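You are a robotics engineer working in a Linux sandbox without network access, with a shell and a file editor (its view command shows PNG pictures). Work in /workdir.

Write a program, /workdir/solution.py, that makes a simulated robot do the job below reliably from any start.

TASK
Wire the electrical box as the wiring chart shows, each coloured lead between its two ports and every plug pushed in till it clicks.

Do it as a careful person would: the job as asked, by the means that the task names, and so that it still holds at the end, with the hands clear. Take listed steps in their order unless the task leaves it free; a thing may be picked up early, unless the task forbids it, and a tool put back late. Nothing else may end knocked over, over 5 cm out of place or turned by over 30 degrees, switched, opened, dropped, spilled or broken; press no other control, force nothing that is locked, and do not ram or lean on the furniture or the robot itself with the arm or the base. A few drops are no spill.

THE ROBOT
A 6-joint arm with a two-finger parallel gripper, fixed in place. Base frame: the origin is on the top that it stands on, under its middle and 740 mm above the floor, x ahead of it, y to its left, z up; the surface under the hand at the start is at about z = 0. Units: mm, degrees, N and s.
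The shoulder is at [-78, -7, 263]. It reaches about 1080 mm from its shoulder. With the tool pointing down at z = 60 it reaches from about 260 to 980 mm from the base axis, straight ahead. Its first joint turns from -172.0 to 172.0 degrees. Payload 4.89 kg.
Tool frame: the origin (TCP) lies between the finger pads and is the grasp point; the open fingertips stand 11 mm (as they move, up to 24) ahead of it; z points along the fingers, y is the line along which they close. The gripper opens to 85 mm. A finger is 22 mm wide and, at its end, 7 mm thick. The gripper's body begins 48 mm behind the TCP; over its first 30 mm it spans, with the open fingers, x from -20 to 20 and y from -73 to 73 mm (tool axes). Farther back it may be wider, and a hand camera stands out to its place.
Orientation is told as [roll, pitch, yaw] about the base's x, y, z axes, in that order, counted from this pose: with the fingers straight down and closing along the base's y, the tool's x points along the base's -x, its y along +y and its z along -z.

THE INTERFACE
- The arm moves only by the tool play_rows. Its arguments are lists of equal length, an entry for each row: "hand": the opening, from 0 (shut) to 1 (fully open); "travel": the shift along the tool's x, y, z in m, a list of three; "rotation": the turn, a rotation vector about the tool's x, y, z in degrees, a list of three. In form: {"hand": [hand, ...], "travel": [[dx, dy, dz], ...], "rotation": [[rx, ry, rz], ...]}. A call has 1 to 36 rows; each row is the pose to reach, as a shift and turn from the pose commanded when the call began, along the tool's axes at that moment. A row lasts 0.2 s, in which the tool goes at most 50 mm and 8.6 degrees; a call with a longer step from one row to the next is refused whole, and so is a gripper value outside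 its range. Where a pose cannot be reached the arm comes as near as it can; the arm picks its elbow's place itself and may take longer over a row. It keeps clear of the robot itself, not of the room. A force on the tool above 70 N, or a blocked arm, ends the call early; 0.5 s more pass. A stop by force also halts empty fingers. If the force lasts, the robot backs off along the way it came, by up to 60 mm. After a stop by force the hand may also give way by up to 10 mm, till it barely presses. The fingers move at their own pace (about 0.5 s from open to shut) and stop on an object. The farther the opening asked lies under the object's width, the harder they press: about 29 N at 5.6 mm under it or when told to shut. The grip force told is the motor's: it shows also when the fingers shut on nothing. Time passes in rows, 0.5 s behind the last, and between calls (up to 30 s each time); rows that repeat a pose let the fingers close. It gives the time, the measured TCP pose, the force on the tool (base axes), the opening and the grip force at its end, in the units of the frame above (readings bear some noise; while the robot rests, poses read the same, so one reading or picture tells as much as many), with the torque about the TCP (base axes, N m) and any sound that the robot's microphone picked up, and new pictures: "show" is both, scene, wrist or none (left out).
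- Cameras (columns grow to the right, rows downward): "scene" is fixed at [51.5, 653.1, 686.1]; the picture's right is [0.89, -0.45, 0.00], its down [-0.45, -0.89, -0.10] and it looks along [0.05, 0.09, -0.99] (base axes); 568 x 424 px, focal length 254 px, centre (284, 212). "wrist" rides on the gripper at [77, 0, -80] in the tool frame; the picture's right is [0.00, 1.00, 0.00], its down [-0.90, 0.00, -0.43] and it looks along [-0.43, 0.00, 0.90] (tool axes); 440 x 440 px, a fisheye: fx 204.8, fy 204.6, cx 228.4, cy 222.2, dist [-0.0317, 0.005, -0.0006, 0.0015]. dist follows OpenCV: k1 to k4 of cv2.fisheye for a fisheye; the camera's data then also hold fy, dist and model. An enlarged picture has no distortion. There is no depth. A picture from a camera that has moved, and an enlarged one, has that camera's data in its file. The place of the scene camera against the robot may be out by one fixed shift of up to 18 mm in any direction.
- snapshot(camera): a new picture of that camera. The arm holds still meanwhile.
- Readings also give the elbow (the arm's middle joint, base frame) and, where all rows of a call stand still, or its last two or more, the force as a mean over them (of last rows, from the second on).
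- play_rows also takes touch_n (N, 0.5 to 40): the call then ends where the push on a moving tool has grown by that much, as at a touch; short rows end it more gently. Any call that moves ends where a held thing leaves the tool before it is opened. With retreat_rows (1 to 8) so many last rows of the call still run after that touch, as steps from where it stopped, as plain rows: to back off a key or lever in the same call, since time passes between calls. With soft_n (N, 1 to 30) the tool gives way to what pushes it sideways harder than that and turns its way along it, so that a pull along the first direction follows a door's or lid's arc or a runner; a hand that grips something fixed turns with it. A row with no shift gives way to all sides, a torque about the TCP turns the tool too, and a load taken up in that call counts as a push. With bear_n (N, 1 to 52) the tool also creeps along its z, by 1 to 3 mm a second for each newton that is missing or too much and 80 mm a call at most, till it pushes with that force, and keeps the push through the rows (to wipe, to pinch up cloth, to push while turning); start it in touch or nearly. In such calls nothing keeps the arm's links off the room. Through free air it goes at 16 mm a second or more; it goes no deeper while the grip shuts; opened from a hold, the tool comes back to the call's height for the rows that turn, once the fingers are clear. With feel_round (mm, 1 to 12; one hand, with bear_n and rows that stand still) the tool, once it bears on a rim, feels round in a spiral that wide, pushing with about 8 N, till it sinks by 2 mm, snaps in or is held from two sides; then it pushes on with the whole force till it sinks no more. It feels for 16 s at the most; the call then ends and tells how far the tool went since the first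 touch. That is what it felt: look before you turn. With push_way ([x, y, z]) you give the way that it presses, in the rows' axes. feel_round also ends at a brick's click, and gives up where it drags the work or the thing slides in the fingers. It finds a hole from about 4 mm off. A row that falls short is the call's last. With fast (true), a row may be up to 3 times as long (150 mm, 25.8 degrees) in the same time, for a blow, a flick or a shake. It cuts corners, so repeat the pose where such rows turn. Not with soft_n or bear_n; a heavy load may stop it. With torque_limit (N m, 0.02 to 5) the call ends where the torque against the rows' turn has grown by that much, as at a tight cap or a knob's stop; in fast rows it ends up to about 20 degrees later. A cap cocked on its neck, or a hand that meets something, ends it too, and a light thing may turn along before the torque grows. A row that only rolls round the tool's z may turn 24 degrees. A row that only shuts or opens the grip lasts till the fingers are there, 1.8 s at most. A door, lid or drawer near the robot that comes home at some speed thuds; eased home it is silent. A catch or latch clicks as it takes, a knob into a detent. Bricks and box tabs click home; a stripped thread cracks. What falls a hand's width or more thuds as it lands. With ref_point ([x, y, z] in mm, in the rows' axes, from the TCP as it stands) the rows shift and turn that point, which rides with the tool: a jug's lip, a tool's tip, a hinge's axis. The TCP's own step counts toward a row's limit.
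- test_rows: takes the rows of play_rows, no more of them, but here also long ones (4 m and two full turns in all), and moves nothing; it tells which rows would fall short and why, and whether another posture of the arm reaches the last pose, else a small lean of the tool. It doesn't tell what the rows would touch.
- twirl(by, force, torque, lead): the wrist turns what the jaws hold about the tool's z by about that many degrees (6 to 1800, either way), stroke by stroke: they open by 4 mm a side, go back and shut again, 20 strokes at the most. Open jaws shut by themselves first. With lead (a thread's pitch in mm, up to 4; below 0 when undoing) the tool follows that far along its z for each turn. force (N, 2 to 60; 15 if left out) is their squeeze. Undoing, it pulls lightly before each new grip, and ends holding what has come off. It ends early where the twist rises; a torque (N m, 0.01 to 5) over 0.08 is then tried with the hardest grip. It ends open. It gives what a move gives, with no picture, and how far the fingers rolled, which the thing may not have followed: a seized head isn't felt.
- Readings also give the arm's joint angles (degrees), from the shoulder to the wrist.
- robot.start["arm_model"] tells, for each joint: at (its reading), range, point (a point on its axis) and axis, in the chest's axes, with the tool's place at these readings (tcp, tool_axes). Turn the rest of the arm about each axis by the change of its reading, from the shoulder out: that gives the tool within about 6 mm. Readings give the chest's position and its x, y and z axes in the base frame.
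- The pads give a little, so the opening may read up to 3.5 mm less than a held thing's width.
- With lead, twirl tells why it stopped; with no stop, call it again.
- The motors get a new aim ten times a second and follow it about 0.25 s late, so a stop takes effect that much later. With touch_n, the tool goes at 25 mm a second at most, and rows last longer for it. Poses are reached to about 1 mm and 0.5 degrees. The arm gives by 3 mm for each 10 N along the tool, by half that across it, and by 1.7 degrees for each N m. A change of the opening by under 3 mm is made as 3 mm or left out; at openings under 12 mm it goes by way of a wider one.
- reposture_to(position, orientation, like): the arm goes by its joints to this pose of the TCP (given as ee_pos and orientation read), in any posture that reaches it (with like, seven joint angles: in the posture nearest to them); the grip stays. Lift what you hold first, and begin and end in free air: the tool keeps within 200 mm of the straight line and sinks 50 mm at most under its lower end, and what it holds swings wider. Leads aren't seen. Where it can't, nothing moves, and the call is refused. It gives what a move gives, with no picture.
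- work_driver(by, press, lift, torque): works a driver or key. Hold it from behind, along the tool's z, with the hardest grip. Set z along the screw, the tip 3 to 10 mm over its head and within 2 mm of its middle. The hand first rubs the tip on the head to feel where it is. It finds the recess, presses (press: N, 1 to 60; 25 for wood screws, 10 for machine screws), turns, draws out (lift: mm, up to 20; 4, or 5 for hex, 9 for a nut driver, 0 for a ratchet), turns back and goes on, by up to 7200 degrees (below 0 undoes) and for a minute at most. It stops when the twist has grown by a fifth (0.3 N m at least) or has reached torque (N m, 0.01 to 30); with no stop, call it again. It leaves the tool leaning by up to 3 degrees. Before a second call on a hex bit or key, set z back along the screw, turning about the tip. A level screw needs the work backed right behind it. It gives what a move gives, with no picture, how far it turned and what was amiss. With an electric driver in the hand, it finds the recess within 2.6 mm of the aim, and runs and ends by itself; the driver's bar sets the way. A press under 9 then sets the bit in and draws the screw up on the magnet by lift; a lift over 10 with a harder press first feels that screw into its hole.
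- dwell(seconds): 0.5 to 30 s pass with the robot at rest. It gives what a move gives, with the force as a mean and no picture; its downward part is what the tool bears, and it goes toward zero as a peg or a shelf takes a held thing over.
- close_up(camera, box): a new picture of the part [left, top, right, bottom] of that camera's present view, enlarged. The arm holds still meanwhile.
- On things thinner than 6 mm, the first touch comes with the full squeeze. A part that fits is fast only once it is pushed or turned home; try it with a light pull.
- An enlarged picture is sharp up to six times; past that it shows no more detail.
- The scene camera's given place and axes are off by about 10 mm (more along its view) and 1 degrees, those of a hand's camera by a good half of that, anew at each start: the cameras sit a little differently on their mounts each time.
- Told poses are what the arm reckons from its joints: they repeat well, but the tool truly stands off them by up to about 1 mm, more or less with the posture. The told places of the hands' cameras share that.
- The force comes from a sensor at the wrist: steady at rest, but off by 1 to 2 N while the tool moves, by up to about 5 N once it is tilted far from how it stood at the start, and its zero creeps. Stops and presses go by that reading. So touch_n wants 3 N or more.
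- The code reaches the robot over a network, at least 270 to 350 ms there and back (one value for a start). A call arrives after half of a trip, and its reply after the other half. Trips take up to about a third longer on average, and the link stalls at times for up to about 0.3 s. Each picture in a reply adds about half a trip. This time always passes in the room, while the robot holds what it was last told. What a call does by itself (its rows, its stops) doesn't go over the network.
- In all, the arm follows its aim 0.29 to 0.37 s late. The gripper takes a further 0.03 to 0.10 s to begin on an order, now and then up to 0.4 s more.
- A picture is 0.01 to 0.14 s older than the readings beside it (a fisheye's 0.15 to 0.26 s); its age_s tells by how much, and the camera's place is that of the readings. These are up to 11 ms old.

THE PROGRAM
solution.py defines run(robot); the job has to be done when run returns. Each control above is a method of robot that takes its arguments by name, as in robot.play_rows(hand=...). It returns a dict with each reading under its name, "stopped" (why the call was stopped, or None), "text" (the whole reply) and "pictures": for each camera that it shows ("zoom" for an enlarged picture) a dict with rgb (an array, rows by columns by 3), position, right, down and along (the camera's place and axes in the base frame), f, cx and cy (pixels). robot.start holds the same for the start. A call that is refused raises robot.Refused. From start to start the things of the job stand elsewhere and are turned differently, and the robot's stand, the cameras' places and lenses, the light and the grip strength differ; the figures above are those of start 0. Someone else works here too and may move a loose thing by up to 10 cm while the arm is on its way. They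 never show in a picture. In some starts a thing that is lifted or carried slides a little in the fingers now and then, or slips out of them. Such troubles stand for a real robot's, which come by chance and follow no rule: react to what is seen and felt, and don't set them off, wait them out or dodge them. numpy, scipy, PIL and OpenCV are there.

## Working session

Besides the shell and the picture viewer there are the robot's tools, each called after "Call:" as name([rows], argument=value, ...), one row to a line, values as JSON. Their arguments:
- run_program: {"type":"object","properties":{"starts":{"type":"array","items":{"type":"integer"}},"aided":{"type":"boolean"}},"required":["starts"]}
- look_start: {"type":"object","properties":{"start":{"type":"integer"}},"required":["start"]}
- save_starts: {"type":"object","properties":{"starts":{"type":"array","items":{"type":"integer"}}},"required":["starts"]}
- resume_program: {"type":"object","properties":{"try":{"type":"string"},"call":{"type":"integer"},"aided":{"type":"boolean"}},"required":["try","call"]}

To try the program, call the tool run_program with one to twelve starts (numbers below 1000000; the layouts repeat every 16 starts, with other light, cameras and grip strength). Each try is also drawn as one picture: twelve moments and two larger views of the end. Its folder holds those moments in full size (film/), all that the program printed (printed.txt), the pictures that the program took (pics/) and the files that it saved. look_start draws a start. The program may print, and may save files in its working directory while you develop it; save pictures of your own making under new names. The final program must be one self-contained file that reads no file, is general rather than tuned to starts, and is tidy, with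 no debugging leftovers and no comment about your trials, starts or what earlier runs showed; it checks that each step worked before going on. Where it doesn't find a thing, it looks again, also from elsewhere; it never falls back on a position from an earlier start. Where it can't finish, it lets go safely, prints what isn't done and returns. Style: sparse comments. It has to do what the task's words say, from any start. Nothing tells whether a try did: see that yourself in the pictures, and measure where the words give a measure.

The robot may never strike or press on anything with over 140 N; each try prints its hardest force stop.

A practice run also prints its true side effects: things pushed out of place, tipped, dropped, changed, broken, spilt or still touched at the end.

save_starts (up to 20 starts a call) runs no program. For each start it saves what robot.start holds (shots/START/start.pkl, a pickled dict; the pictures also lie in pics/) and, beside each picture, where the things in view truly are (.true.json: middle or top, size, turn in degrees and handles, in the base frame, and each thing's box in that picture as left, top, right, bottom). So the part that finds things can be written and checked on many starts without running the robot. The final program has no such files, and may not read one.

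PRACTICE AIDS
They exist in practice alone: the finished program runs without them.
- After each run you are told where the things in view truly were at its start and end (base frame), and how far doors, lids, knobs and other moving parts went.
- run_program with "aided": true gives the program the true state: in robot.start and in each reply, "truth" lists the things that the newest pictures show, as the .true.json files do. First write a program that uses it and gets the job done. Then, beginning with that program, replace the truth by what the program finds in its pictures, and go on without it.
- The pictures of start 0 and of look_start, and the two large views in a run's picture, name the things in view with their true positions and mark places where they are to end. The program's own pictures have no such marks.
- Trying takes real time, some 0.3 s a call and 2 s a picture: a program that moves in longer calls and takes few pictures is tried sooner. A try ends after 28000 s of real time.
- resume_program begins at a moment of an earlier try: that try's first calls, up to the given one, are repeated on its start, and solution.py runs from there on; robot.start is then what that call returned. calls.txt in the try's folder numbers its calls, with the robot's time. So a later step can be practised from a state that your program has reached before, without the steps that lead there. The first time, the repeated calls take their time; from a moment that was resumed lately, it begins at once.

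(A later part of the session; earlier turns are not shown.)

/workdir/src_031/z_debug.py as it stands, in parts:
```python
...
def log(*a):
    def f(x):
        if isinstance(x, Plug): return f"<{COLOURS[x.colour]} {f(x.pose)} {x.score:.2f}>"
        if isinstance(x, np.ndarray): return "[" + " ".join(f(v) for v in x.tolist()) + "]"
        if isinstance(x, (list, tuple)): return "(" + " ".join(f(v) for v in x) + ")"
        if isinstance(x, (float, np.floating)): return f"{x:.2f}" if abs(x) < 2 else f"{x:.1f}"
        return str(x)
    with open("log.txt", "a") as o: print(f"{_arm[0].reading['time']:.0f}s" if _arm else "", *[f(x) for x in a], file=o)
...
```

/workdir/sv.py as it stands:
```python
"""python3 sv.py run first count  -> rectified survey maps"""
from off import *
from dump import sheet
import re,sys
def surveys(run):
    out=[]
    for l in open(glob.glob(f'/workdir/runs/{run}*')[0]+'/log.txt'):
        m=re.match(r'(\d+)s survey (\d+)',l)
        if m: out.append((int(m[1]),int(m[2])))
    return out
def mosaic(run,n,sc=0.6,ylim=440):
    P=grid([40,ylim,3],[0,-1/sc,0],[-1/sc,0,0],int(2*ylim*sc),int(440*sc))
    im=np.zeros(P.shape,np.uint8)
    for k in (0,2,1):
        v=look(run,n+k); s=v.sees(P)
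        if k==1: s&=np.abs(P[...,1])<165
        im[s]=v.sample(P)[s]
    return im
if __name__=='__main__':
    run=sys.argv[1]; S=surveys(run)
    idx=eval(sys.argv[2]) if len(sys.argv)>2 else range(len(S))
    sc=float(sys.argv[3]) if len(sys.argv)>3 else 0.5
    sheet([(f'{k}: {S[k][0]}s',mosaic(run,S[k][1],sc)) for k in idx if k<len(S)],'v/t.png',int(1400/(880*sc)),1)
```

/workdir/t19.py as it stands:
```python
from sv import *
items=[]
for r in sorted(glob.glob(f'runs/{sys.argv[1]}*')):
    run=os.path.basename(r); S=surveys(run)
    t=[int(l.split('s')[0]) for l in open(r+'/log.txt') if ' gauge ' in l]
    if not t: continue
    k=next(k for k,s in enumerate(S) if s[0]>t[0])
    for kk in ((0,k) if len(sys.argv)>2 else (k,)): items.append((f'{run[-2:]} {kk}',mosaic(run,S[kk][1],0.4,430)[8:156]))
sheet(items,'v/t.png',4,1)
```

Call:
run_program(starts=[80,81,82,83,84,85,86,87,88,93,94,95])

```text
start 80: the program ran to its end; ended at 768 s after 462 calls; force stops 0; side effects: none; picture: runs/032_start80/film.png
truly, at the start (base frame, mm): green lead middle [96.0, 807.0, 3.0]; green plug middle [192.0, 818.0, 7.0], turned -82.0 degrees; green plug middle [199.0, 766.0, 7.0], turned -82.0 degrees; red lead middle [-41.0, 712.0, 3.0]; red plug middle [39.0, 783.0, 7.0], turned -62.0 degrees; red plug middle [63.0, 737.0, 7.0], turned -62.0 degrees; orange lead middle [72.0, 682.0, 3.0]; orange plug middle [174.0, 715.0, 7.0], turned -86.0 degrees; orange plug middle [178.0, 663.0, 7.0], turned -86.0 degrees; yellow lead middle [83.0, 548.0, 3.0]; yellow plug middle [189.0, 553.0, 7.0], turned -102.0 degrees; yellow plug middle [179.0, 502.0, 7.0], turned -102.0 degrees; blue lead middle [32.0, 446.0, 3.0]; blue plug middle [139.0,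 457.0, 7.0], turned -98.0 degrees; blue plug middle [131.0, 406.0, 7.0], turned -98.0 degrees; white lead middle [-32.0, 356.0, 3.0]
truly, at the end (base frame, mm): green lead middle [118.0, 503.0, 66.0]; green plug middle [209.0, 440.0, 40.0], turned -90.0 degrees; green plug middle [209.0, 562.0, 106.0], turned 90.0 degrees; red lead middle [113.0, 752.0, 49.0]; red plug middle [209.0, 790.0, 106.0], turned -90.0 degrees; red plug middle [209.0, 696.0, 40.0], turned -90.0 degrees; orange lead middle [122.0, 444.0, 49.0]; orange plug middle [209.0, 410.0, 106.0], turned -90.0 degrees; orange plug middle [209.0, 504.0, 40.0], turned -90.0 degrees; yellow lead middle [121.0, 687.0, 52.0]; yellow plug middle [209.0, 638.0, 106.0], turned -90.0 degrees; yellow plug middle [209.0, 760.0, 40.0], turned -90.0 degrees; blue lead middle [114.0, 633.0, 64.0]; blue plug middle [209.0, 714.0, 106.0], turned -90.0 degrees; blue plug middle [209.0, 568.0, 40.0], turned -90.0 degrees; white lead middle [122.0, 567.0, 62.0]
All six leads are plugged in as the chart shows.

start 81: the program ran to its end; ended at 1473 s after 912 calls; force stops 0; side effects: none; picture: runs/032_start81/film.png
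truly, at the start (base frame, mm): green lead middle [350.0, -298.0, 3.0]; green plug middle [299.0, -204.0, 7.0], turned 15.0 degrees; green plug middle [349.0, -191.0, 7.0], turned 15.0 degrees; red lead middle [502.0, -349.0, 3.0]; red plug middle [419.0, -281.0, 7.0], turned 37.0 degrees; red plug middle [461.0, -250.0, 7.0], turned 37.0 degrees; orange lead middle [583.0, -235.0, 3.0]; orange plug middle [559.0, -131.0, 7.0], turned -1.0 degrees; orange plug middle [611.0, -132.0, 7.0], turned -1.0 degrees; yellow lead middle [711.0, -193.0, 3.0]; yellow plug middle [728.0, -128.0, 7.0], turned 15.0 degrees; yellow plug middle [778.0, -115.0, 7.0], turned 15.0 degrees; blue lead middle [769.0, -300.0, 3.0]; blue plug middle [738.0, -197.0, 7.0], turned 3.0 degrees; blue plug middle [790.0, -194.0, 7.0], turned 3.0 degrees; white lead middle [879.0, -341.0, 3.0]
truly, at the end (base frame, mm): green lead middle [692.0, -184.0, 47.0]; green plug middle [638.0, -91.0, 106.0], turned 0.0 degrees; green plug middle [760.0, -91.0, 40.0], turned 0.0 degrees; red lead middle [445.0, -179.0, 50.0]; red plug middle [504.0, -91.0, 40.0], turned 0.0 degrees; red plug middle [410.0, -91.0, 106.0], turned 0.0 degrees; orange lead middle [652.0, -201.0, 12.0]; orange plug middle [696.0, -91.0, 40.0], turned 0.0 degrees; orange plug middle [737.0, -184.0, 7.0], turned -46.0 degrees; yellow lead middle [465.0, -167.0, 60.0]; yellow plug middle [440.0, -91.0, 40.0], turned 0.0 degrees; yellow plug middle [562.0, -91.0, 106.0], turned 0.0 degrees; blue lead middle [548.0, -173.0, 48.0]; blue plug middle [632.0, -91.0, 40.0], turned -1.0 degrees; blue plug middle [486.0, -91.0, 106.0], turned 0.0 degrees; white lead middle [647.0, -183.0, 48.0]
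Not done: orange in ALARM

start 82: the program ran to its end; ended at 957 s after 629 calls; force stops 0; side effects: none; picture: runs/032_start82/film.png
truly, at the start (base frame, mm): green lead middle [941.0, -114.0, 3.0]; green plug middle [997.0, -206.0, 7.0], turned -163.0 degrees; green plug middle [947.0, -221.0, 7.0], turned -163.0 degrees; red lead middle [839.0, -72.0, 3.0]; red plug middle [896.0, -162.0, 7.0], turned -162.0 degrees; red plug middle [847.0, -178.0, 7.0], turned -162.0 degrees; orange lead middle [745.0, -70.0, 3.0]; orange plug middle [791.0, -167.0, 7.0], turned -168.0 degrees; orange plug middle [740.0, -177.0, 7.0], turned -168.0 degrees; yellow lead middle [567.0, -74.0, 3.0]; yellow plug middle [593.0, -178.0, 7.0], turned 180.0 degrees; yellow plug middle [541.0, -178.0, 7.0], turned 180.0 degrees; blue lead middle [321.0, -71.0, 3.0]; blue plug middle [354.0, -173.0, 7.0], turned -176.0 degrees; blue plug middle [302.0, -177.0, 7.0], turned -176.0 degrees; white lead middle [233.0, -126.0, 3.0]
truly, at the end (base frame, mm): green lead middle [511.0, -120.0, 41.0]; green plug middle [562.0, -209.0, 106.0], turned -180.0 degrees; green plug middle [440.0, -209.0, 40.0], turned 180.0 degrees; red lead middle [738.0, -109.0, 62.0]; red plug middle [790.0, -209.0, 106.0], turned -180.0 degrees; red plug middle [696.0, -209.0, 40.0], turned -180.0 degrees; orange lead middle [445.0, -122.0, 47.0]; orange plug middle [410.0, -209.0, 106.0], turned 180.0 degrees; orange plug middle [504.0, -209.0, 40.0], turned -180.0 degrees; yellow lead middle [698.0, -123.0, 53.0]; yellow plug middle [638.0, -209.0, 106.0], turned 180.0 degrees; yellow plug middle [760.0, -209.0, 40.0], turned -180.0 degrees; blue lead middle [647.0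, -116.0, 51.0]; blue plug middle [714.0, -209.0, 106.0], turned -180.0 degrees; blue plug middle [568.0, -209.0, 40.0], turned 180.0 degrees; white lead middle [549.0, -124.0, 44.0]
All six leads are plugged in as the chart shows.

start 83: the program ran to its end; ended at 829 s after 524 calls; force stops 0; side effects: none; picture: runs/032_start83/film.png
truly, at the start (base frame, mm): green lead middle [913.0, -106.0, 3.0]; green plug middle [872.0, -206.0, 7.0], turned 144.0 degrees; green plug middle [830.0, -175.0, 7.0], turned 144.0 degrees; red lead middle [831.0, 21.0, 3.0]; red plug middle [811.0, -84.0, 7.0], turned 155.0 degrees; red plug middle [764.0, -62.0, 7.0], turned 155.0 degrees; orange lead middle [716.0, -39.0, 3.0]; orange plug middle [738.0, -144.0, 7.0], turned 178.0 degrees; orange plug middle [686.0, -142.0, 7.0], turned 178.0 degrees; yellow lead middle [565.0, -8.0, 3.0]; yellow plug middle [587.0, -113.0, 7.0], turned 178.0 degrees; yellow plug middle [535.0, -111.0, 7.0], turned 178.0 degrees; blue lead middle [310.0, -76.0, 3.0]; blue plug middle [392.0, -146.0, 7.0], turned -145.0 degrees; blue plug middle [349.0, -176.0, 7.0], turned -145.0 degrees; white lead middle [188.0, -131.0, 3.0]
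truly, at the end (base frame, mm): green lead middle [503.0, -121.0, 40.0]; green plug middle [562.0, -209.0, 106.0], turned -180.0 degrees; green plug middle [440.0, -209.0, 40.0], turned 180.0 degrees; red lead middle [737.0, -109.0, 62.0]; red plug middle [790.0, -209.0, 106.0], turned -180.0 degrees; red plug middle [696.0, -209.0, 40.0], turned -180.0 degrees; orange lead middle [446.0, -121.0, 48.0]; orange plug middle [410.0, -209.0, 106.0], turned 180.0 degrees; orange plug middle [504.0, -209.0, 40.0], turned -180.0 degrees; yellow lead middle [695.0, -124.0, 51.0]; yellow plug middle [638.0, -209.0, 106.0], turned 180.0 degrees; yellow plug middle [760.0, -209.0, 40.0], turned -180.0 degrees; blue lead middle [645.0, -114.0, 57.0]; blue plug middle [714.0, -209.0, 106.0], turned -180.0 degrees; blue plug middle [568.0, -209.0, 40.0], turned 180.0 degrees; white lead middle [550.0, -133.0, 50.0]
All six leads are plugged in as the chart shows.

start 84: the program ran to its end; ended at 1125 s after 652 calls; force stops 0; side effects: none; picture: runs/032_start84/film.png
truly, at the start (base frame, mm): green lead middle [364.0, 85.0, 4.0]; green plug middle [306.0, 177.0, 7.0], turned 16.0 degrees; green plug middle [356.0, 191.0, 7.0], turned 16.0 degrees; red lead middle [401.0, 10.0, 3.0]; red plug middle [369.0, 113.0, 7.0], turned 3.0 degrees; red plug middle [421.0, 115.0, 7.0], turned 3.0 degrees; orange lead middle [535.0, -19.0, 3.0]; orange plug middle [496.0, 80.0, 7.0], turned 7.0 degrees; orange plug middle [548.0, 87.0, 7.0], turned 7.0 degrees; yellow lead middle [843.0, 15.0, 3.0]; yellow plug middle [805.0, 115.0, 7.0], turned 7.0 degrees; yellow plug middle [856.0, 121.0, 7.0], turned 7.0 degrees; blue lead middle [781.0, -85.0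, 3.0]; blue plug middle [797.0, 21.0, 7.0], turned -22.0 degrees; blue plug middle [845.0, 1.0, 7.0], turned -22.0 degrees; white lead middle [989.0, 59.0, 3.0]
truly, at the end (base frame, mm): green lead middle [741.0, 79.0, 48.0]; green plug middle [810.0, 159.0, 41.0], turned 0.0 degrees; green plug middle [688.0, 159.0, 106.0], turned 0.0 degrees; red lead middle [504.0, 69.0, 66.0]; red plug middle [555.0, 158.0, 40.0], turned 3.0 degrees; red plug middle [460.0, 159.0, 105.0], turned 0.0 degrees; orange lead middle [784.0, 61.0, 60.0]; orange plug middle [746.0, 159.0, 40.0], turned 0.0 degrees; orange plug middle [840.0, 159.0, 106.0], turned 0.0 degrees; yellow lead middle [545.0, 62.0, 68.0]; yellow plug middle [490.0, 159.0, 40.0], turned 0.0 degrees; yellow plug middle [612.0, 159.0, 106.0], turned 0.0 degrees; blue lead middle [604.0, 70.0, 56.0]; blue plug middle [682.0, 159.0, 40.0], turned 0.0 degrees; blue plug middle [536.0, 159.0, 106.0], turned 0.0 degrees; white lead middle [696.0, 65.0, 52.0]
All six leads are plugged in as the chart shows.

start 85: the program ran to its end; ended at 1040 s after 753 calls; force stops 0; side effects: none; picture: runs/032_start85/film.png
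truly, at the start (base frame, mm): green lead middle [978.0, -83.0, 3.0]; green plug middle [1014.0, -184.0, 7.0], turned -175.0 degrees; green plug middle [962.0, -189.0, 7.0], turned -175.0 degrees; red lead middle [776.0, -67.0, 3.0]; red plug middle [810.0, -143.0, 7.0], turned -145.0 degrees; red plug middle [767.0, -173.0, 7.0], turned -145.0 degrees; orange lead middle [723.0, 7.0, 3.0]; orange plug middle [760.0, -93.0, 7.0], turned -173.0 degrees; orange plug middle [709.0, -99.0, 7.0], turned -173.0 degrees; yellow lead middle [571.0, 2.0, 3.0]; yellow plug middle [649.0, -71.0, 7.0], turned -147.0 degrees; yellow plug middle [605.0, -99.0, 7.0], turned -147.0 degrees; blue lead middle [427.0, 21.0, 3.0]; blue plug middle [477.0, -65.0, 7.0], turned -170.0 degrees; blue plug middle [428.0, -94.0, 7.0], turned -170.0 degrees; white lead middle [408.0, 20.0, 6.0]
truly, at the end (base frame, mm): green lead middle [473.0, -31.0, 14.0]; green plug middle [484.0, 148.0, -9.0], turned -4.0 degrees; green plug middle [490.0, -209.0, 40.0], turned -180.0 degrees; red lead middle [827.0, -129.0, 49.0]; red plug middle [840.0, -209.0, 106.0], turned -180.0 degrees; red plug middle [746.0, -209.0, 40.0], turned -180.0 degrees; orange lead middle [494.0, -121.0, 51.0]; orange plug middle [460.0, -209.0, 106.0], turned 180.0 degrees; orange plug middle [554.0, -209.0, 40.0], turned -180.0 degrees; yellow lead middle [739.0, -122.0, 54.0]; yellow plug middle [688.0, -209.0, 106.0], turned 180.0 degrees; yellow plug middle [810.0, -209.0, 40.0], turned -180.0 degrees; blue lead middle [695.0, -116.0, 53.0]; blue plug middle [764.0, -209.0, 106.0], turned -180.0 degrees; blue plug middle [618.0, -209.0, 40.0], turned 180.0 degrees; white lead middle [597.0, -129.0, 45.0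]
Not done: green in VALVE

start 86: the program ran to its end; ended at 1779 s after 1007 calls; force stops 1, the hardest at 70 N; side effects: none; picture: runs/032_start86/film.png
truly, at the start (base frame, mm): green lead middle [309.0, 60.0, 3.0]; green plug middle [318.0, 167.0, 7.0], turned -19.0 degrees; green plug middle [367.0, 150.0, 7.0], turned -19.0 degrees; red lead middle [494.0, -37.0, 3.0]; red plug middle [425.0, 46.0, 7.0], turned 26.0 degrees; red plug middle [472.0, 68.0, 7.0], turned 26.0 degrees; orange lead middle [582.0, 16.0, 3.0]; orange plug middle [592.0, 123.0, 7.0], turned -19.0 degrees; orange plug middle [641.0, 106.0, 7.0], turned -19.0 degrees; yellow lead middle [741.0, -23.0, 3.0]; yellow plug middle [704.0, 78.0, 7.0], turned 6.0 degrees; yellow plug middle [756.0, 83.0, 7.0], turned 6.0 degrees; blue lead middle [889.0, -39.0, 3.0]; blue plug middle [825.0, 47.0, 7.0], turned 23.0 degrees; blue plug middle [873.0, 67.0, 7.0], turned 23.0 degrees; white lead middle [888.0, 58.0, 4.0]
truly, at the end (base frame, mm): green lead middle [732.0, 73.0, 61.0]; green plug middle [810.0, 158.0, 41.0], turned -1.0 degrees; green plug middle [688.0, 159.0, 107.0], turned 0.0 degrees; red lead middle [494.0, 71.0, 50.0]; red plug middle [554.0, 159.0, 40.0], turned 0.0 degrees; red plug middle [460.0, 159.0, 106.0], turned 0.0 degrees; orange lead middle [819.0, 88.0, 33.0]; orange plug middle [746.0, 159.0, 40.0], turned 0.0 degrees; orange plug middle [840.0, 158.0, 107.0], turned 0.0 degrees; yellow lead middle [564.0, 75.0, 47.0]; yellow plug middle [612.0, 159.0, 106.0], turned 0.0 degrees; yellow plug middle [490.0, 159.0, 40.0], turned 0.0 degrees; blue lead middle [596.0, 79.0, 50.0]; blue plug middle [682.0, 159.0, 40.0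], turned 0.0 degrees; blue plug middle [536.0, 159.0, 106.0], turned 0.0 degrees; white lead middle [570.0, 10.0, 14.0]
Not done: white in FLOW

start 87: the program ran to its end; ended at 772 s after 436 calls; force stops 0; side effects: none; picture: runs/032_start87/film.png
truly, at the start (base frame, mm): green lead middle [-71.0, 869.0, 3.0]; green plug middle [21.0, 925.0, 7.0], turned -73.0 degrees; green plug middle [36.0, 875.0, 7.0], turned -73.0 degrees; red lead middle [84.0, 722.0, 11.0]; red plug middle [188.0, 712.0, 7.0], turned -108.0 degrees; red plug middle [172.0, 663.0, 7.0], turned -108.0 degrees; orange lead middle [0.0, 746.0, 3.0]; orange plug middle [107.0, 749.0, 7.0], turned -103.0 degrees; orange plug middle [96.0, 698.0, 7.0], turned -103.0 degrees; yellow lead middle [50.0, 474.0, 3.0]; yellow plug middle [128.0, 547.0, 7.0], turned -61.0 degrees; yellow plug middle [154.0, 501.0, 7.0], turned -61.0 degrees; blue lead middle [-52.0, 400.0, 3.0]; blue plug middle [27.0, 473.0, 7.0], turned -61.0 degrees; blue plug middle [52.0, 428.0, 7.0], turned -61.0 degrees; white lead middle [-4.0, 322.0, 3.0]
truly, at the end (base frame, mm): green lead middle [116.0, 507.0, 46.0]; green plug middle [209.0, 562.0, 106.0], turned -90.0 degrees; green plug middle [209.0, 440.0, 40.0], turned -90.0 degrees; red lead middle [112.0, 751.0, 56.0]; red plug middle [209.0, 790.0, 106.0], turned -90.0 degrees; red plug middle [209.0, 696.0, 40.0], turned -90.0 degrees; orange lead middle [121.0, 445.0, 50.0]; orange plug middle [209.0, 410.0, 106.0], turned -90.0 degrees; orange plug middle [209.0, 504.0, 40.0], turned -90.0 degrees; yellow lead middle [116.0, 692.0, 48.0]; yellow plug middle [209.0, 760.0, 40.0], turned -90.0 degrees; yellow plug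 middle [209.0, 638.0, 106.0], turned -90.0 degrees; blue lead middle [118.0, 648.0, 48.0]; blue plug middle [209.0, 714.0, 106.0], turned -90.0 degrees; blue plug middle [209.0, 568.0, 40.0], turned -90.0 degrees; white lead middle [126.0, 550.0, 49.0]
All six leads are plugged in as the chart shows.

start 88: the program ran to its end; ended at 987 s after 646 calls; force stops 0; side effects: none; picture: runs/032_start88/film.png
truly, at the start (base frame, mm): green lead middle [53.0, 857.0, 3.0]; green plug middle [147.0, 909.0, 7.0], turned -76.0 degrees; green plug middle [160.0, 858.0, 7.0], turned -76.0 degrees; red lead middle [-19.0, 781.0, 3.0]; red plug middle [88.0, 797.0, 7.0], turned -96.0 degrees; red plug middle [82.0, 745.0, 7.0], turned -96.0 degrees; orange lead middle [89.0, 573.0, 3.0]; orange plug middle [195.0, 566.0, 7.0], turned -106.0 degrees; orange plug middle [181.0, 516.0, 7.0], turned -106.0 degrees; yellow lead middle [101.0, 448.0, 4.0]; yellow plug middle [195.0, 435.0, 7.0], turned -115.0 degrees; yellow plug middle [173.0, 387.0, 7.0], turned -115.0 degrees; blue lead middle [-41.0, 523.0, 3.0]; blue plug middle [66.0, 536.0, 7.0], turned -97.0 degrees; blue plug middle [60.0, 485.0, 7.0], turned -97.0 degrees; white lead middle [-83.0, 395.0, 3.0]
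truly, at the end (base frame, mm): green lead middle [112.0, 500.0, 59.0]; green plug middle [209.0, 562.0, 106.0], turned -90.0 degrees; green plug middle [209.0, 440.0, 40.0], turned -90.0 degrees; red lead middle [113.0, 752.0, 48.0]; red plug middle [209.0, 790.0, 106.0], turned -90.0 degrees; red plug middle [209.0, 696.0, 40.0], turned -90.0 degrees; orange lead middle [124.0, 450.0, 48.0]; orange plug middle [209.0, 410.0, 106.0], turned -90.0 degrees; orange plug middle [209.0, 504.0, 40.0], turned -90.0 degrees; yellow lead middle [133.0, 710.0, 53.0]; yellow plug middle [209.0, 638.0, 106.0], turned -90.0 degrees; yellow plug middle [209.0, 760.0, 40.0], turned -90.0 degrees; blue lead middle [115.0, 648.0, 53.0]; blue plug middle [209.0, 714.0, 106.0], turned -90.0 degrees; blue plug middle [209.0, 568.0, 40.0], turned -90.0 degrees; white lead middle [123.0, 548.0, 53.0]
All six leads are plugged in as the chart shows.

start 93: the program ran to its end; ended at 1148 s after 687 calls; force stops 0; side effects: none; picture: runs/032_start93/film.png
truly, at the start (base frame, mm): green lead middle [-8.0, 888.0, 3.0]; green plug middle [93.0, 925.0, 7.0], turned -84.0 degrees; green plug middle [98.0, 874.0, 7.0], turned -84.0 degrees; red lead middle [77.0, 725.0, 3.0]; red plug middle [184.0, 722.0, 7.0], turned -106.0 degrees; red plug middle [170.0, 672.0, 7.0], turned -106.0 degrees; orange lead middle [74.0, 583.0, 4.0]; orange plug middle [178.0, 591.0, 7.0], turned -95.0 degrees; orange plug middle [173.0, 539.0, 7.0], turned -95.0 degrees; yellow lead middle [-21.0, 607.0, 3.0]; yellow plug middle [83.0, 583.0, 7.0], turned -117.0 degrees; yellow plug middle [59.0, 537.0, 7.0], turned -117.0 degrees; blue lead middle [-2.0, 451.0, 3.0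]; blue plug middle [104.0, 472.0, 7.0], turned -92.0 degrees; blue plug middle [102.0, 420.0, 7.0], turned -92.0 degrees; white lead middle [37.0, 297.0, 3.0]
truly, at the end (base frame, mm): green lead middle [113.0, 492.0, 86.0]; green plug middle [209.0, 562.0, 106.0], turned -90.0 degrees; green plug middle [209.0, 440.0, 40.0], turned -90.0 degrees; red lead middle [110.0, 738.0, 59.0]; red plug middle [209.0, 790.0, 106.0], turned -90.0 degrees; red plug middle [209.0, 696.0, 40.0], turned -90.0 degrees; orange lead middle [119.0, 453.0, 59.0]; orange plug middle [209.0, 410.0, 106.0], turned -90.0 degrees; orange plug middle [209.0, 504.0, 40.0], turned -90.0 degrees; yellow lead middle [124.0, 697.0, 52.0]; yellow plug middle [209.0, 638.0, 106.0], turned -90.0 degrees; yellow plug middle [209.0, 760.0, 40.0], turned -90.0 degrees; blue lead middle [115.0, 630.0, 69.0]; blue plug middle [209.0, 714.0, 106.0], turned -90.0 degrees; blue plug middle [209.0, 568.0, 40.0], turned -90.0 degrees; white lead middle [124.0, 565.0, 64.0]
All six leads are plugged in as the chart shows.

start 94: the program ran to its end; ended at 857 s after 511 calls; force stops 0; side effects: none; picture: runs/032_start94/film.png
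truly, at the start (base frame, mm): green lead middle [455.0, -178.0, 3.0]; green plug middle [456.0, -70.0, 7.0], turned -15.0 degrees; green plug middle [507.0, -84.0, 7.0], turned -15.0 degrees; red lead middle [450.0, -286.0, 4.0]; red plug middle [457.0, -179.0, 7.0], turned -18.0 degrees; red plug middle [507.0, -196.0, 7.0], turned -18.0 degrees; orange lead middle [669.0, -171.0, 4.0]; orange plug middle [617.0, -77.0, 7.0], turned 16.0 degrees; orange plug middle [667.0, -64.0, 7.0], turned 16.0 degrees; yellow lead middle [750.0, -170.0, 9.0]; yellow plug middle [761.0, -67.0, 7.0], turned -18.0 degrees; yellow plug middle [811.0, -83.0, 7.0], turned -18.0 degrees; blue lead middle [695.0, -242.0, 3.0]; blue plug middle [725.0, -139.0, 7.0], turned -31.0 degrees; blue plug middle [771.0, -165.0, 7.0], turned -30.0 degrees; white lead middle [1004.0, -246.0, 3.0]
truly, at the end (base frame, mm): green lead middle [741.0, -130.0, 49.0]; green plug middle [810.0, -41.0, 40.0], turned 0.0 degrees; green plug middle [688.0, -41.0, 106.0], turned 0.0 degrees; red lead middle [497.0, -134.0, 44.0]; red plug middle [460.0, -41.0, 106.0], turned 0.0 degrees; red plug middle [554.0, -41.0, 40.0], turned 0.0 degrees; orange lead middle [800.0, -136.0, 47.0]; orange plug middle [746.0, -41.0, 40.0], turned 0.0 degrees; orange plug middle [840.0, -41.0, 106.0], turned 0.0 degrees; yellow lead middle [548.0, -130.0, 45.0]; yellow plug middle [490.0, -41.0, 40.0], turned 0.0 degrees; yellow plug middle [612.0, -41.0, 106.0], turned 0.0 degrees; blue lead middle [594.0, -128.0, 63.0]; blue plug middle [682.0, -41.0, 40.0], turned -2.0 degrees; blue plug middle [536.0, -41.0, 106.0], turned 0.0 degrees; white lead middle [693.0, -136.0, 57.0]
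All six leads are plugged in as the chart shows.

start 95: the program ran to its end; ended at 901 s after 523 calls; force stops 0; side effects: none; picture: runs/032_start95/film.png
truly, at the start (base frame, mm): green lead middle [327.0, -223.0, 3.0]; green plug middle [245.0, -154.0, 7.0], turned 37.0 degrees; green plug middle [287.0, -123.0, 7.0], turned 37.0 degrees; red lead middle [424.0, -315.0, 3.0]; red plug middle [379.0, -218.0, 7.0], turned 11.0 degrees; red plug middle [430.0, -208.0, 7.0], turned 11.0 degrees; orange lead middle [545.0, -245.0, 3.0]; orange plug middle [488.0, -155.0, 7.0], turned 21.0 degrees; orange plug middle [536.0, -138.0, 7.0], turned 17.0 degrees; yellow lead middle [625.0, -282.0, 3.0]; yellow plug middle [615.0, -179.0, 7.0], turned -9.0 degrees; yellow plug middle [661.0, -180.0, 7.0], turned -11.0 degrees; blue lead middle [815.0, -279.0, 3.0]; blue plug middle [771.0, -180.0, 7.0], turned 13.0 degrees; blue plug middle [821.0, -172.0, 7.0], turned 10.0 degrees; white lead middle [945.0, -311.0, 3.0]
truly, at the end (base frame, mm): green lead middle [697.0, -178.0, 52.0]; green plug middle [760.0, -91.0, 40.0], turned -1.0 degrees; green plug middle [638.0, -91.0, 106.0], turned 0.0 degrees; red lead middle [458.0, -179.0, 52.0]; red plug middle [504.0, -91.0, 40.0], turned 0.0 degrees; red plug middle [410.0, -91.0, 106.0], turned 0.0 degrees; orange lead middle [739.0, -191.0, 62.0]; orange plug middle [696.0, -91.0, 40.0], turned 0.0 degrees; orange plug middle [790.0, -91.0, 106.0], turned 0.0 degrees; yellow lead middle [501.0, -188.0, 60.0]; yellow plug middle [440.0, -91.0, 40.0], turned 0.0 degrees; yellow plug middle [562.0, -91.0, 106.0], turned 0.0 degrees; blue lead middle [547.0, -171.0, 45.0]; blue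 plug middle [632.0, -91.0, 40.0], turned 0.0 degrees; blue plug middle [486.0, -91.0, 106.0], turned 0.0 degrees; white lead middle [648.0, -181.0, 46.0]
solution.py:42: RuntimeWarning: invalid value encountered in divide
  return v / np.linalg.norm(v, axis=-1, keepdims=True)
All six leads are plugged in as the chart shows.
```

```bash
cd /workdir; python3 rep.py 032; python3 t19.py 032
```

```text
032_start80 |0y=0|1b=3|2o=4|3r=1|4w=2|5g=5|6r=6|7g=9|10TUGw|11w=10|12o=11|13b=7|14y=8 OK
032_start81 |0b=3|1r moved|2o=4|3w=2|4r NOTIN~|5r=1|6y=0|7g moved|8g moved|9g moved|10g~|11g=5|12y=8|13r=6|14w=10|15g moved|16g=9|17o noclose|18o moved|20o moved nohold|24b=7|26o moved|28o moved nohold nohold|36o moved nohold nohold nohold FAIL
032_start82 |0o=4|1r=1|2y nocarry|3g~|4g=5|5w~|6w=2|7y=0|8b~|9b=3|10b=7|11g=9|12o=11|13y=8|14w=10|15r=6 OK
032_start83 |0o=4|1r=1|2y=0|3g=5|4w~|5w=2|6b~|7b=3|8y=8|9g=9|10b=7|11w~|12r=6|13w=10|14o=11 OK
032_start84 |0b=3|1o=4|2w=2|3r=1|4g=5|5y=0 PROUD1|6g=9|7y=8|9r covered|11r covered|13r covered|16TUGr|17r~|18r~|19r~|20r=6|21w=10|22o=11|23b=7 OK
032_start85 |0o=4|1r=1|2y=0|3w=2|4b=3|5g=5|6b=7|7w=10|8y~|9y=8|10o=11|11r~|12r~|13r=6 nohold nohold nohold nohold nohold nohold nohold nohold nohold nohold nohold nohold FAIL
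032_start86 |0y=0|1o=4|2r=1|3w=2|4b=3|5g~|6g=5|7g=9|8b=7|9w~|10w NOTIN~|11w NOTIN~|12w~|15TUGw|16w~|17w~|18w~|19w NOTIN~|20w STOPF~|21w~|22w~|23r STOPL slip|24r=6|25o=11|26y=8 PROUD2 PROUD5 FAIL
032_start87 |0y=0|1r=1|2w=2|3b=3|4o=4|5g=5|6g=9|7b=7|8w=10|9r=6|10o=11|11y=8 OK
032_start88 |0r=1|1y=0|2b=3|3g=5|4w=2|5o~|6o=4|9TUGo|10o=11|11y=8|12r=6|13g=9|16TUGw nohold nohold|25TUGb|26b=7|27w~|28w~|29w=10 OK
032_start93 |0o=4|1b=3|2g=5|3r=1|4y=0|5w~|6w=2|7y=8|8r=6|9w=10|10g NOTIN~|11b=7|12o=11|13g noclose|14g~|15g~|16g noclose|17g~|18g=9 OK
032_start94 |0r=1|1g=5|2y=0|3b=3|4o=4|5w~|6w=2|7w=10|8o=11|9y=8|11b covered|14TUGb|15b=7|16r=6|17g=9 OK
032_start95 |0o=4|1r=1|2y=0|3b=3|4g STOPR STOPR~|5g=5|6w~|7w=2|8w=10|9g=9|10b=7|11r=6|12y=8|13o=11 OK
```

View /workdir/v/t.png

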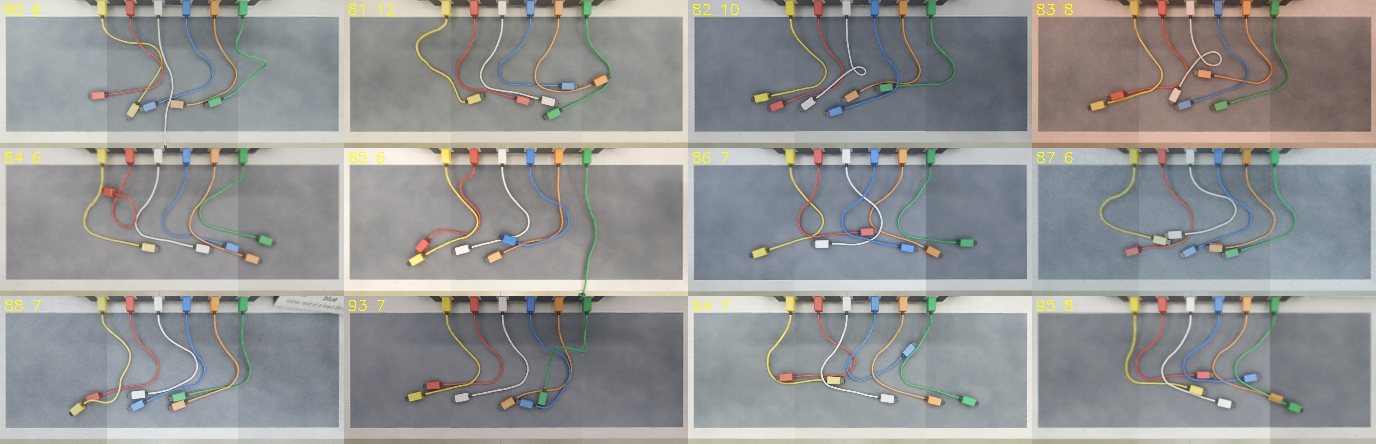

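```bash
cd /workdir && cat > t32.py <<'E'
import glob,re,sys
import numpy as np
for r in sorted(glob.glob(f'runs/{sys.argv[1]}*')):
    L=open(r+'/log.txt').read().splitlines(); print(r[5:],L[0].split('CAL')[1][:26])
    for i,l in enumerate(L):
        w=l.split()
        if w[1]=='grasp': g=l; 
        if w[1]=='carry' and l.count('[')>5:
            P=np.array([x.split() for x in re.findall(r'\[([^\]]*)\]',l)],float)
            c=g.split()[2][1:]; pp=np.array(re.search(r'\[([^\]]*)\]',g)[1].split(),float)
            if P[2,2]<300: continue
            nxt=next((m for m in L[i:] if ' survey ' in m),'')
            res=[np.array(x.split(),float)[[0,1,3,5]].round().astype(int).tolist() for x in re.findall(r'<'+c+r' \[([^\]]*)\]',nxt)]
            print('  ',c[:3],pp[[0,1,3]].round().astype(int).tolist(),re.search(r'\(.*\)',g)[0],'lift',P[0,[0,1,3]].round().astype(int).tolist(),'top',(P[2]-[0,P[-1,1],0,0]).round().astype(int).tolist(),'y',P[-1,1],'->',[[a[0],a[1]-int(P[-1,1]),a[2]] for a in res])
E
python3 t32.py 032
```

```text
032_start80  [220.1 599.4 0.48 0.03] [
   yel [-46, -97, -12] (0 35 0) lift [-90, -46, -12] top [-198, 149, 390, 60] y 160.0 -> [[-240, 66, 99]]
   blu [-94, -193, -8] (0 35 0) lift [-90, -148, -8] top [-198, 149, 390, 60] y -32.0 -> [[-244, 86, 107]]
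   ora [-47, 62, 4] (0 35 0) lift [-90, 114, 4] top [-198, 149, 390, 60] y -96.0 -> [[-239, 84, 85]]
   red [-163, 134, 24] (0 35 0) lift [-155, 180, 24] top [-198, 149, 390, 60] y 96.0 -> [[-217, 86, 96]]
   whi [-160, -290, -13] (0 35 0) lift [-120, -166, -9] top [-198, 116, 390, 60] y 32.0 -> []
   gre [-32, 217, 8] (0 29 0) lift [-90, 217, 8] top [-198, 149, 390, 60] y -160.0 -> [[-232, 55, 111]]
032_start81  [599.7 -80.5 0.89 89.9] [
   blu [-121, -137, 3] (0 35 0) lift [-90, -189, 2] top [-198, -149, 390, -60] y -32.0 -> [[-234, -90, -103]]
   ora [-56, 42, -1] (0 35 0) lift [-90, -11, -1] top [-198, -149, 390, -60] y -96.0 -> [[-208, -121, -88]]
   whi [-159, -259, -4] (0 35 0) lift [-132, -124, -1] top [-198, -83, 360, -60] y 32.0 -> [[-231, -107, -102]]
   red [-205, 178, 37] (180 -52 0) lift [-143, 137, 37] top [-198, -149, 390, -60] y 96.0 -> [[-77, 4, -17], [-229, -111, -91]]
   yel [-52, -129, 14] (0 35 0) lift [-90, -125, 10] top [-198, -116, 390, -60] y 160.0 -> [[-204, -16, -43]]
   gre [-101, 199, 2] (0 35 0) lift [-94, 299, 2] top [-186, 139, 390, 40] y -160.0 -> [[-262, 68, 113]]
032_start82  [602.2 -218.4 0.83 -89.9]
   ora [-47, 139, 12] (0 35 0) lift [-90, 189, 12] top [-198, 149, 390, 60] y -96.0 -> [[-229, 113, 104]]
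   red [-47, 245, 17] (0 35 0) lift [-90, 293, 17] top [-198, 149, 390, 60] y 96.0 -> [[-243, 109, 110]]
   gre [-108, 282, 10] (0 35 0) lift [-90, 250, 7] top [-198, 116, 390, 60] y -160.0 -> [[-254, 62, 112]]
   whi [-160, -308, -48] (0 35 0) lift [-110, -181, -49] top [-198, 149, 390, 60] y 32.0 -> [[-246, 90, 123]]
   yel [-47, -58, 1] (0 41 0) lift [-90, -8, 1] top [-198, 149, 390, 60] y 160.0 -> [[-223, 84, 101]]
   blu [-53, -297, -4] (0 0 0) lift [-90, -247, -4] top [-198, 149, 390, 60] y -32.0 -> [[-101, 0, 27], [-255, 78, 80]]
032_start83  [599.2 -218.5 0.70 -90.1]
   ora [-82, 87, -2] (0 35 0) lift [-90, 139, -2] top [-198, 149, 390, 60] y -96.0 -> [[-247, 51, 80]]
   red [-162, 166, -26] (0 35 0) lift [-110, 212, -26] top [-198, 149, 390, 60] y 96.0 -> [[-224, 116, 100]]
   yel [-116, -65, -2] (0 35 0) lift [-90, -13, -2] top [-198, 149, 390, 60] y 160.0 -> [[-242, 103, 104]]
   gre [-48, 234, -36] (0 35 0) lift [-90, 193, -26] top [-198, 116, 390, 60] y -160.0 -> [[-242, 117, 104]]
   whi [-217, -323, -46] (0 35 0) lift [-170, -239, -46] top [-198, 149, 390, 60] y 32.0 -> [[-216, 41, 153]]
   blu [-48, -253, 33] (0 0 0) lift [-90, -212, 33] top [-198, 174, 390, 60] y -57.0 -> [[-79, -1, 22], [-234, 87, 70]]
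032_start84  [649.4 169.0 0.60 90.0] [
   blu [-153, -145, -22] (0 35 0) lift [-142, -193, -22] top [-198, -149, 390, -60] y -32.0 -> [[-230, -116, -101]]
   ora [-94, 153, 7] (0 35 0) lift [-90, 102, 8] top [-198, -149, 390, -60] y -96.0 -> [[-254, -99, -106]]
   whi [-19, -290, 14] (0 35 0) lift [-90, -136, 5] top [-198, -83, 360, -60] y 32.0 -> [[-228, -105, -86]]
   red [-61, 280, 2] (0 35 0) lift [-90, 228, 3] top [-198, -149, 390, -60] y 96.0 -> [[-199, -65, -97]]
   gre [-155, 169, 57] (0 35 0) lift [-90, 142, 57] top [-198, -149, 390, -60] y -160.0 -> [[-190, -72, -87]]
   yel [-60, -155, 7] (0 41 0) lift [-90, -206, 7] top [-198, -149, 390, -60] y 160.0 -> [[-227, -100, -101]]
032_start85  [650.6 -219.1 -0.17 -90.0
   ora [-126, 58, 7] (0 35 0) lift [-101, 111, 7] top [-198, 149, 390, 60] y -96.0 -> [[-237, 59, 110]]
   red [-51, 115, 34] (0 35 0) lift [-90, 158, 34] top [-198, 149, 390, 60] y 96.0 -> [[-224, 135, 139]]
   yel [-125, -47, 33] (0 35 0) lift [-124, -3, 33] top [-198, 149, 390, 60] y 160.0 -> [[-256, 87, 116]]
   whi [-172, -310, -27] (0 35 0) lift [-105, -270, -27] top [-198, 149, 390, 60] y 32.0 -> [[-233, 103, 101]]
   blu [-130, -222, 10] (0 35 0) lift [-124, -165, 10] top [-198, 149, 390, 60] y -32.0 -> [[-208, 50, 71]]
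   gre [-35, 312, 5] (0 35 0) lift [-90, 254, 4] top [-198, 116, 390, 60] y -160.0 -> []
032_start86  [650.0 169.2 0.21 89.9] [
   yel [-91, -106, 6] (0 35 0) lift [-90, -54, 6] top [-186, 139, 390, 40] y 160.0 -> [[-240, 81, 104]]
   ora [-52, 60, -19] (0 35 0) lift [-90, 11, -19] top [-198, -149, 390, -60] y -96.0 -> [[-247, -78, -109]]
   red [-128, 222, 26] (0 35 0) lift [-90, 175, 26] top [-198, -149, 390, -60] y 96.0 -> [[-201, -109, -64]]
   whi [-34, -300, -26] (0 35 0) lift [-90, -180, -18] top [-172, 116, 390, 60] y 32.0 -> [[-218, 63, 89]]
   blu [-127, -177, 22] (0 35 0) lift [-90, -158, 16] top [-198, -116, 390, -60] y -32.0 -> [[-228, -83, -100]]
   gre [-7, 334, -19] (0 0 0) lift [-90, 114, -8] top [-198, -83, 360, -60] y -160.0 -> [[-102, 0, -26], [-207, -78, -49]]
032_start87  [218.8 600.4 0.62 0.03] [
   yel [-97, -57, 29] (0 35 0) lift [-90, -101, 29] top [-198, -149, 390, -60] y 160.0 -> [[-244, -47, -74]]
   red [-52, 65, -18] (0 35 0) lift [-90, 114, -18] top [-198, 149, 390, 60] y 96.0 -> [[-240, 70, 81]]
   whi [-122, -290, 8] (0 35 0) lift [-99, -167, 5] top [-198, 116, 390, 60] y 32.0 -> [[-216, 31, 101]]
   blu [-156, -176, -8] (0 41 0) lift [-115, -149, -8] top [-198, 149, 390, 60] y -32.0 -> [[-242, 68, 88]]
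   ora [-129, 99, -13] (0 35 0) lift [-90, 150, -13] top [-198, 149, 390, 60] y -96.0 -> [[-227, 67, 87]]
   gre [-188, 274, 17] (0 35 0) lift [-173, 226, 12] top [-198, 116, 390, 60] y -160.0 -> [[-240, 92, 105]]
032_start88  [219.5 600.7 0.63 0.01] [
   red [-142, 145, -6] (0 35 0) lift [-107, 197, -6] top [-198, 149, 390, 60] y 96.0 -> [[-238, 100, 106]]
   yel [-53, -209, -24] (0 35 0) lift [-90, -164, -24] top [-198, 149, 390, 60] y 160.0 -> [[-263, 80, 120]]
   blu [-164, -112, -4] (0 35 0) lift [-128, -63, -4] top [-198, 149, 390, 60] y -32.0 -> [[-251, 98, 109]]
   gre [-64, 257, 14] (0 35 0) lift [-90, 215, 10] top [-198, 116, 390, 60] y -160.0 -> [[-258, 74, 110]]
   whi [-230, -276, -31] (0 35 0) lift [-151, -216, -31] top [-198, 149, 390, 60] y 32.0 -> [[-218, 40, 71]]
   ora [-99, -148, -30] (0 35 0) lift [-90, -49, -30] top [-198, 149, 390, 60] y -96.0 -> [[-252, 81, 107]]
032_start93  [219.3 599.1 0.65 -0.01] 
   ora [-52, -60, -5] (0 35 0) lift [-90, -9, -5] top [-198, 149, 390, 60] y -96.0 -> [[-232, 48, 80]]
   blu [-123, -180, -2] (0 35 0) lift [-90, -128, -2] top [-198, 149, 390, 60] y -32.0 -> [[-232, -39, 31]]
   gre [-126, 273, 6] (0 35 0) lift [-102, 227, 5] top [-198, 116, 390, 60] y -160.0 -> [[-208, 26, 94]]
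   red [-54, 73, -16] (0 35 0) lift [-90, 124, -16] top [-198, 149, 390, 60] y 96.0 -> [[-201, 99, 89]]
   yel [-165, -61, -28] (0 35 0) lift [-114, -17, -28] top [-198, 149, 390, 60] y 160.0 -> [[-229, 90, 104]]
   whi [-80, -294, 20] (0 0 0) lift [-90, -173, 14] top [-198, 141, 390, 60] y 7.0 -> [[-169, -59, -38], [-109, 5, -25]]
   whi [-170, -52, -38] (0 35 0) lift [-90, 12, -38] top [-198, 149, 390, 60] y 32.0 -> [[-232, 102, 101]]
032_start94  [650.7 -31.3 1.13 90.0] [
   red [-170, 145, -18] (0 35 0) lift [-124, 195, -18] top [-178, 125, 390, 20] y 96.0 -> [[-224, 85, 73]]
   gre [-45, 195, -15] (0 35 0) lift [-90, 145, -15] top [-198, -149, 390, -60] y -160.0 -> [[-241, -105, -104]]
   yel [-41, -110, -18] (0 35 0) lift [-90, -158, -18] top [-198, -149, 390, -60] y 160.0 -> [[-221, -88, -94]]
   blu [-113, -73, -30] (0 35 0) lift [-113, -121, -31] top [-198, -149, 390, -60] y -32.0 -> [[-258, -88, -106]]
   ora [-110, -14, 19] (0 41 0) lift [-90, -61, 19] top [-198, -149, 390, -60] y -96.0 -> [[-240, -86, -102]]
   whi [-122, -311, 10] (0 0 0) lift [-90, -145, 4] top [-198, -108, 360, -60] y 57.0 -> [[-78, 0, -11], [-235, -118, -73]]
032_start95  [600.4 -80.2 0.28 89.8] [
   ora [-81, 110, 21] (0 35 0) lift [-90, 62, 21] top [-198, -149, 390, -60] y -96.0 -> [[-233, -78, -76]]
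   red [-143, 221, 11] (0 35 0) lift [-102, 170, 11] top [-198, -149, 390, -60] y 96.0 -> [[-236, -68, -86]]
   yel [-104, -9, -11] (0 35 0) lift [-90, -50, -11] top [-198, -149, 390, -60] y 160.0 -> [[-224, -82, -80]]
   blu [-104, -172, 13] (0 35 0) lift [-90, -155, 9] top [-198, -116, 390, -60] y -32.0 -> [[-198, -66, -70]]
   gre [-159, 304, 56] (180 -41 0) lift [-90, 283, 56] top [-198, -149, 390, -60] y -160.0 -> [[-252, -63, -95]]
   whi [-148, -288, 22] (0 0 0) lift [-99, -227, 15] top [-198, -141, 390, -60] y 57.0 -> [[-95, 12, -48], [-202, -50, -73]]
   whi [-95, 68, -46] (0 35 0) lift [-172, 7, -46] top [-198, -149, 390, -60] y 32.0 -> [[-246, -81, -103]]
```

```bash
cd /workdir && cat src/x_hang.py src/x_hang2.py; ls runs | tr '\n' ' '; cat t27.py
```

```text
def run(robot):
    import pickle
    arm = Arm(robot)
    job = Job(arm)
    far = 1 if (arm.frame.axes.T @ -arm.frame.origin)[1] < 0 else -1
    job.survey(0)
    colour = (2, 4, 1)[int(abs(arm.frame.values[0])) % 3]
    plug = min([p for p in job.table.plugs if p.colour == colour], key=lambda p: far * p.place[1])
    plug = job.held = job.pick(plug, 2)
    y = -32.0 * far
    job.move_plug([shifted(plug.upright, 45 * UP), pose_at((-110, plug.place[1], 280))], step=30)
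    job.move_plug([pose_at((-110, plug.place[1], 390))], step=8)
    for mid, turned in ((170, 90), (170, 60), (130, 90), (220, 90)):
        for d in (60, 110, 160, 110):
            P = np.array([-240, y + far * d, 0])
            heading = turned * far
            top = P + 45 * ahead(heading)
            job.move_plug([pose_at(top + 390 * UP, heading)], step=40, ease=5)
            job.move_plug([pose_at(top + 340 * UP, heading), pose_at((-215, y, mid), 0.8 * heading), pose_at((-100, y, 70)), pose_at((-44, y, 40))], step=25, ease=5, rest=1)
            r = robot.snapshot(camera="scene")
            t = r["truth"]
            t = t["things"] if isinstance(t, dict) else t
            out = []
            for th in t:
                if th["name"].startswith(COLOURS[colour] + " plug"):
                    c = arm.frame.axes.T @ (np.array(th["centre"]) - arm.frame.origin)
                    if c[2] < 30:
                        out.append((c[0], far * (c[1] - y), c[2], far * wrap(th["yaw"] + 90 - arm.frame.values[3])))
            log("LAND", mid, turned, d, out)
            job.move_plug([pose_at((-110, y, 120)), pose_at((-170, y + far * d / 2, 280))], step=30)
            job.move_plug([pose_at((-170, y + far * d / 2, 390))], step=8)


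def run(robot):
    import pickle
    arm = Arm(robot)
    job = Job(arm)
    scene = View(robot.start["pictures"]["scene"], arm.frame)
    far = 1
    job.survey(0)
    colour = 1
    plug = min([p for p in job.table.plugs if p.colour == colour], key=lambda p: far * p.place[1])
    plug = job.held = job.pick(plug, 2)
    y = -32.0 * far
    job.move_plug([shifted(plug.upright, 45 * UP), pose_at((-110, plug.place[1], 400))], step=30, ease=5)
    pics = []
    def shot(name):
        uv = scene.project(np.array([[x, y + dy, z] for x in (-400, -60) for dy in (-60, 160) for z in (0, 200)]))
        lo, hi = uv.min(0), uv.max(0)
        c, h = (lo + hi) / 2, (hi - lo).max() / 2
        r = robot.close_up(camera="scene", box=[int(c[0] - h), int(c[1] - h), int(c[0] + h), int(c[1] + h)])
        pics.append((name, r["pictures"]["zoom"]["rgb"]))
        pickle.dump(pics, open("pics.pkl", "wb"))
    for d in (60, 110, 160, 110):
        P = np.array([-240, y + far * d, 0])
        top = P + 45 * ahead(0)
        job.move_plug([pose_at(top + 400 * UP)], step=40, ease=5)
        rows = arm.line(pose_at(top + 400 * UP), [pose_at(top + 290 * UP), pose_at((-195, y, 170)), pose_at((-100, y, 70)), pose_at((-44, y, 40))], 25, ease=5)
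        for k in (5, 7, 9, 11, 13, 15, len(rows) - 1):
            job.move_plug([rows[k]], step=25)
            shot(f"{d} {rows[k][:3].round().astype(int)}")
        job.move_plug([pose_at((-110, y, 120)), pose_at((-170, y + far * d / 2, 300)), pose_at((-190, y + far * d / 2, 400))], step=30, ease=5)
002_start1 003_start6 004_start6 005_start6 006_start6 007_start6 008_start6 009_start6 010_start15 010_start2 011_start16 011_start17 011_start18 011_start19 011_start20 011_start21 011_start22 011_start23 012_start16 013_start24 013_start25 013_start26 013_start27 013_start28 013_start29 013_start30 013_start34 013_start35 014_start16 014_start18 015_start16 015_start18 016_start16 016_start18 016_start22 017_start18 017_start21 017_start22 017_start25 018_start16 018_start18 018_start21 018_start22 019_start18 020_start16 020_start18 020_start21 020_start22 021_start16 021_start18 021_start21 021_start22 022_start16 022_start19 022_start22 022_start23 023_start16 024_start22 025_start16 025_start19 025_start22 025_start25 026_start22 027_start22 028_start16 028_start20 028_start22 028_start25 029_start48 029_start49 029_start50 029_start51 029_start52 029_start53 029_start54 029_start55 029_start56 029_start57 029_start58 029_start59 030_start48 030_start49 030_start54 030_start60 030_start61 030_start62 030_start63 030_start64 030_start65 030_start66 031_start49 031_start61 031_start62 031_start63 031_start64 031_start66 031_start67 031_start68 031_start69 031_start70 031_start71 031_start72 032_start80 032_start81 032_start82 032_start83 032_start84 032_start85 032_start86 032_start87 032_start88 032_start93 032_start94 032_start95 from t12 import *
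import re
items=[];n=0
for r in sorted(sum([glob.glob(f'runs/{a}*') for a in sys.argv[1:]],[])):
    run=os.path.basename(r); S=surveys(run); k=-1; last=None; tint=neutral_tint(look(run,12))
    for l in open(r+'/log.txt'):
        w=l.split()
        if w[1]=='carry': last=[np.array(x.split(),float) for x in re.findall(r'\[([^\]]*)\]',l)]
        if w[1]=='grasp': g=l.strip()
        if w[1]=='survey': k+=1
        if w[1]=='SEATED' and int(w[2])<6 and k+1<len(S) and last[1][2]>300:
            p=int(w[2]); c=int(np.argwhere(W==p)[0,0]); side=np.sign(last[2][3])
            P=grid([-10,PORTS[p,1]-250*side,3],[0,side,0],[-1,0,0],500,330)
            m=np.max([(s:=Sight(look(run,S[k+1][1]+i),tint)).leads(P)[c]*s.cores(P) for i in range(3)],0)>0.5
            v,u=np.nonzero(without_specks(m)[:300]); n+=1
            good=((v>180)&(v<270)&(u>280)).sum()>200
            if not good:
                print(run,k,re.sub(r'\.\d+','',g)[:75],'|',[x.round().astype(int).tolist() for x in (last[0],last[2])])
                items+=[(f'{run[-2:]} {kk} {COLOURS[c]}',mosaic(run,S[kk][1],0.4,430)[8:156]) for kk in (k,k+1)]
print(n); sheet(items,'v/t.png',4,1)
```

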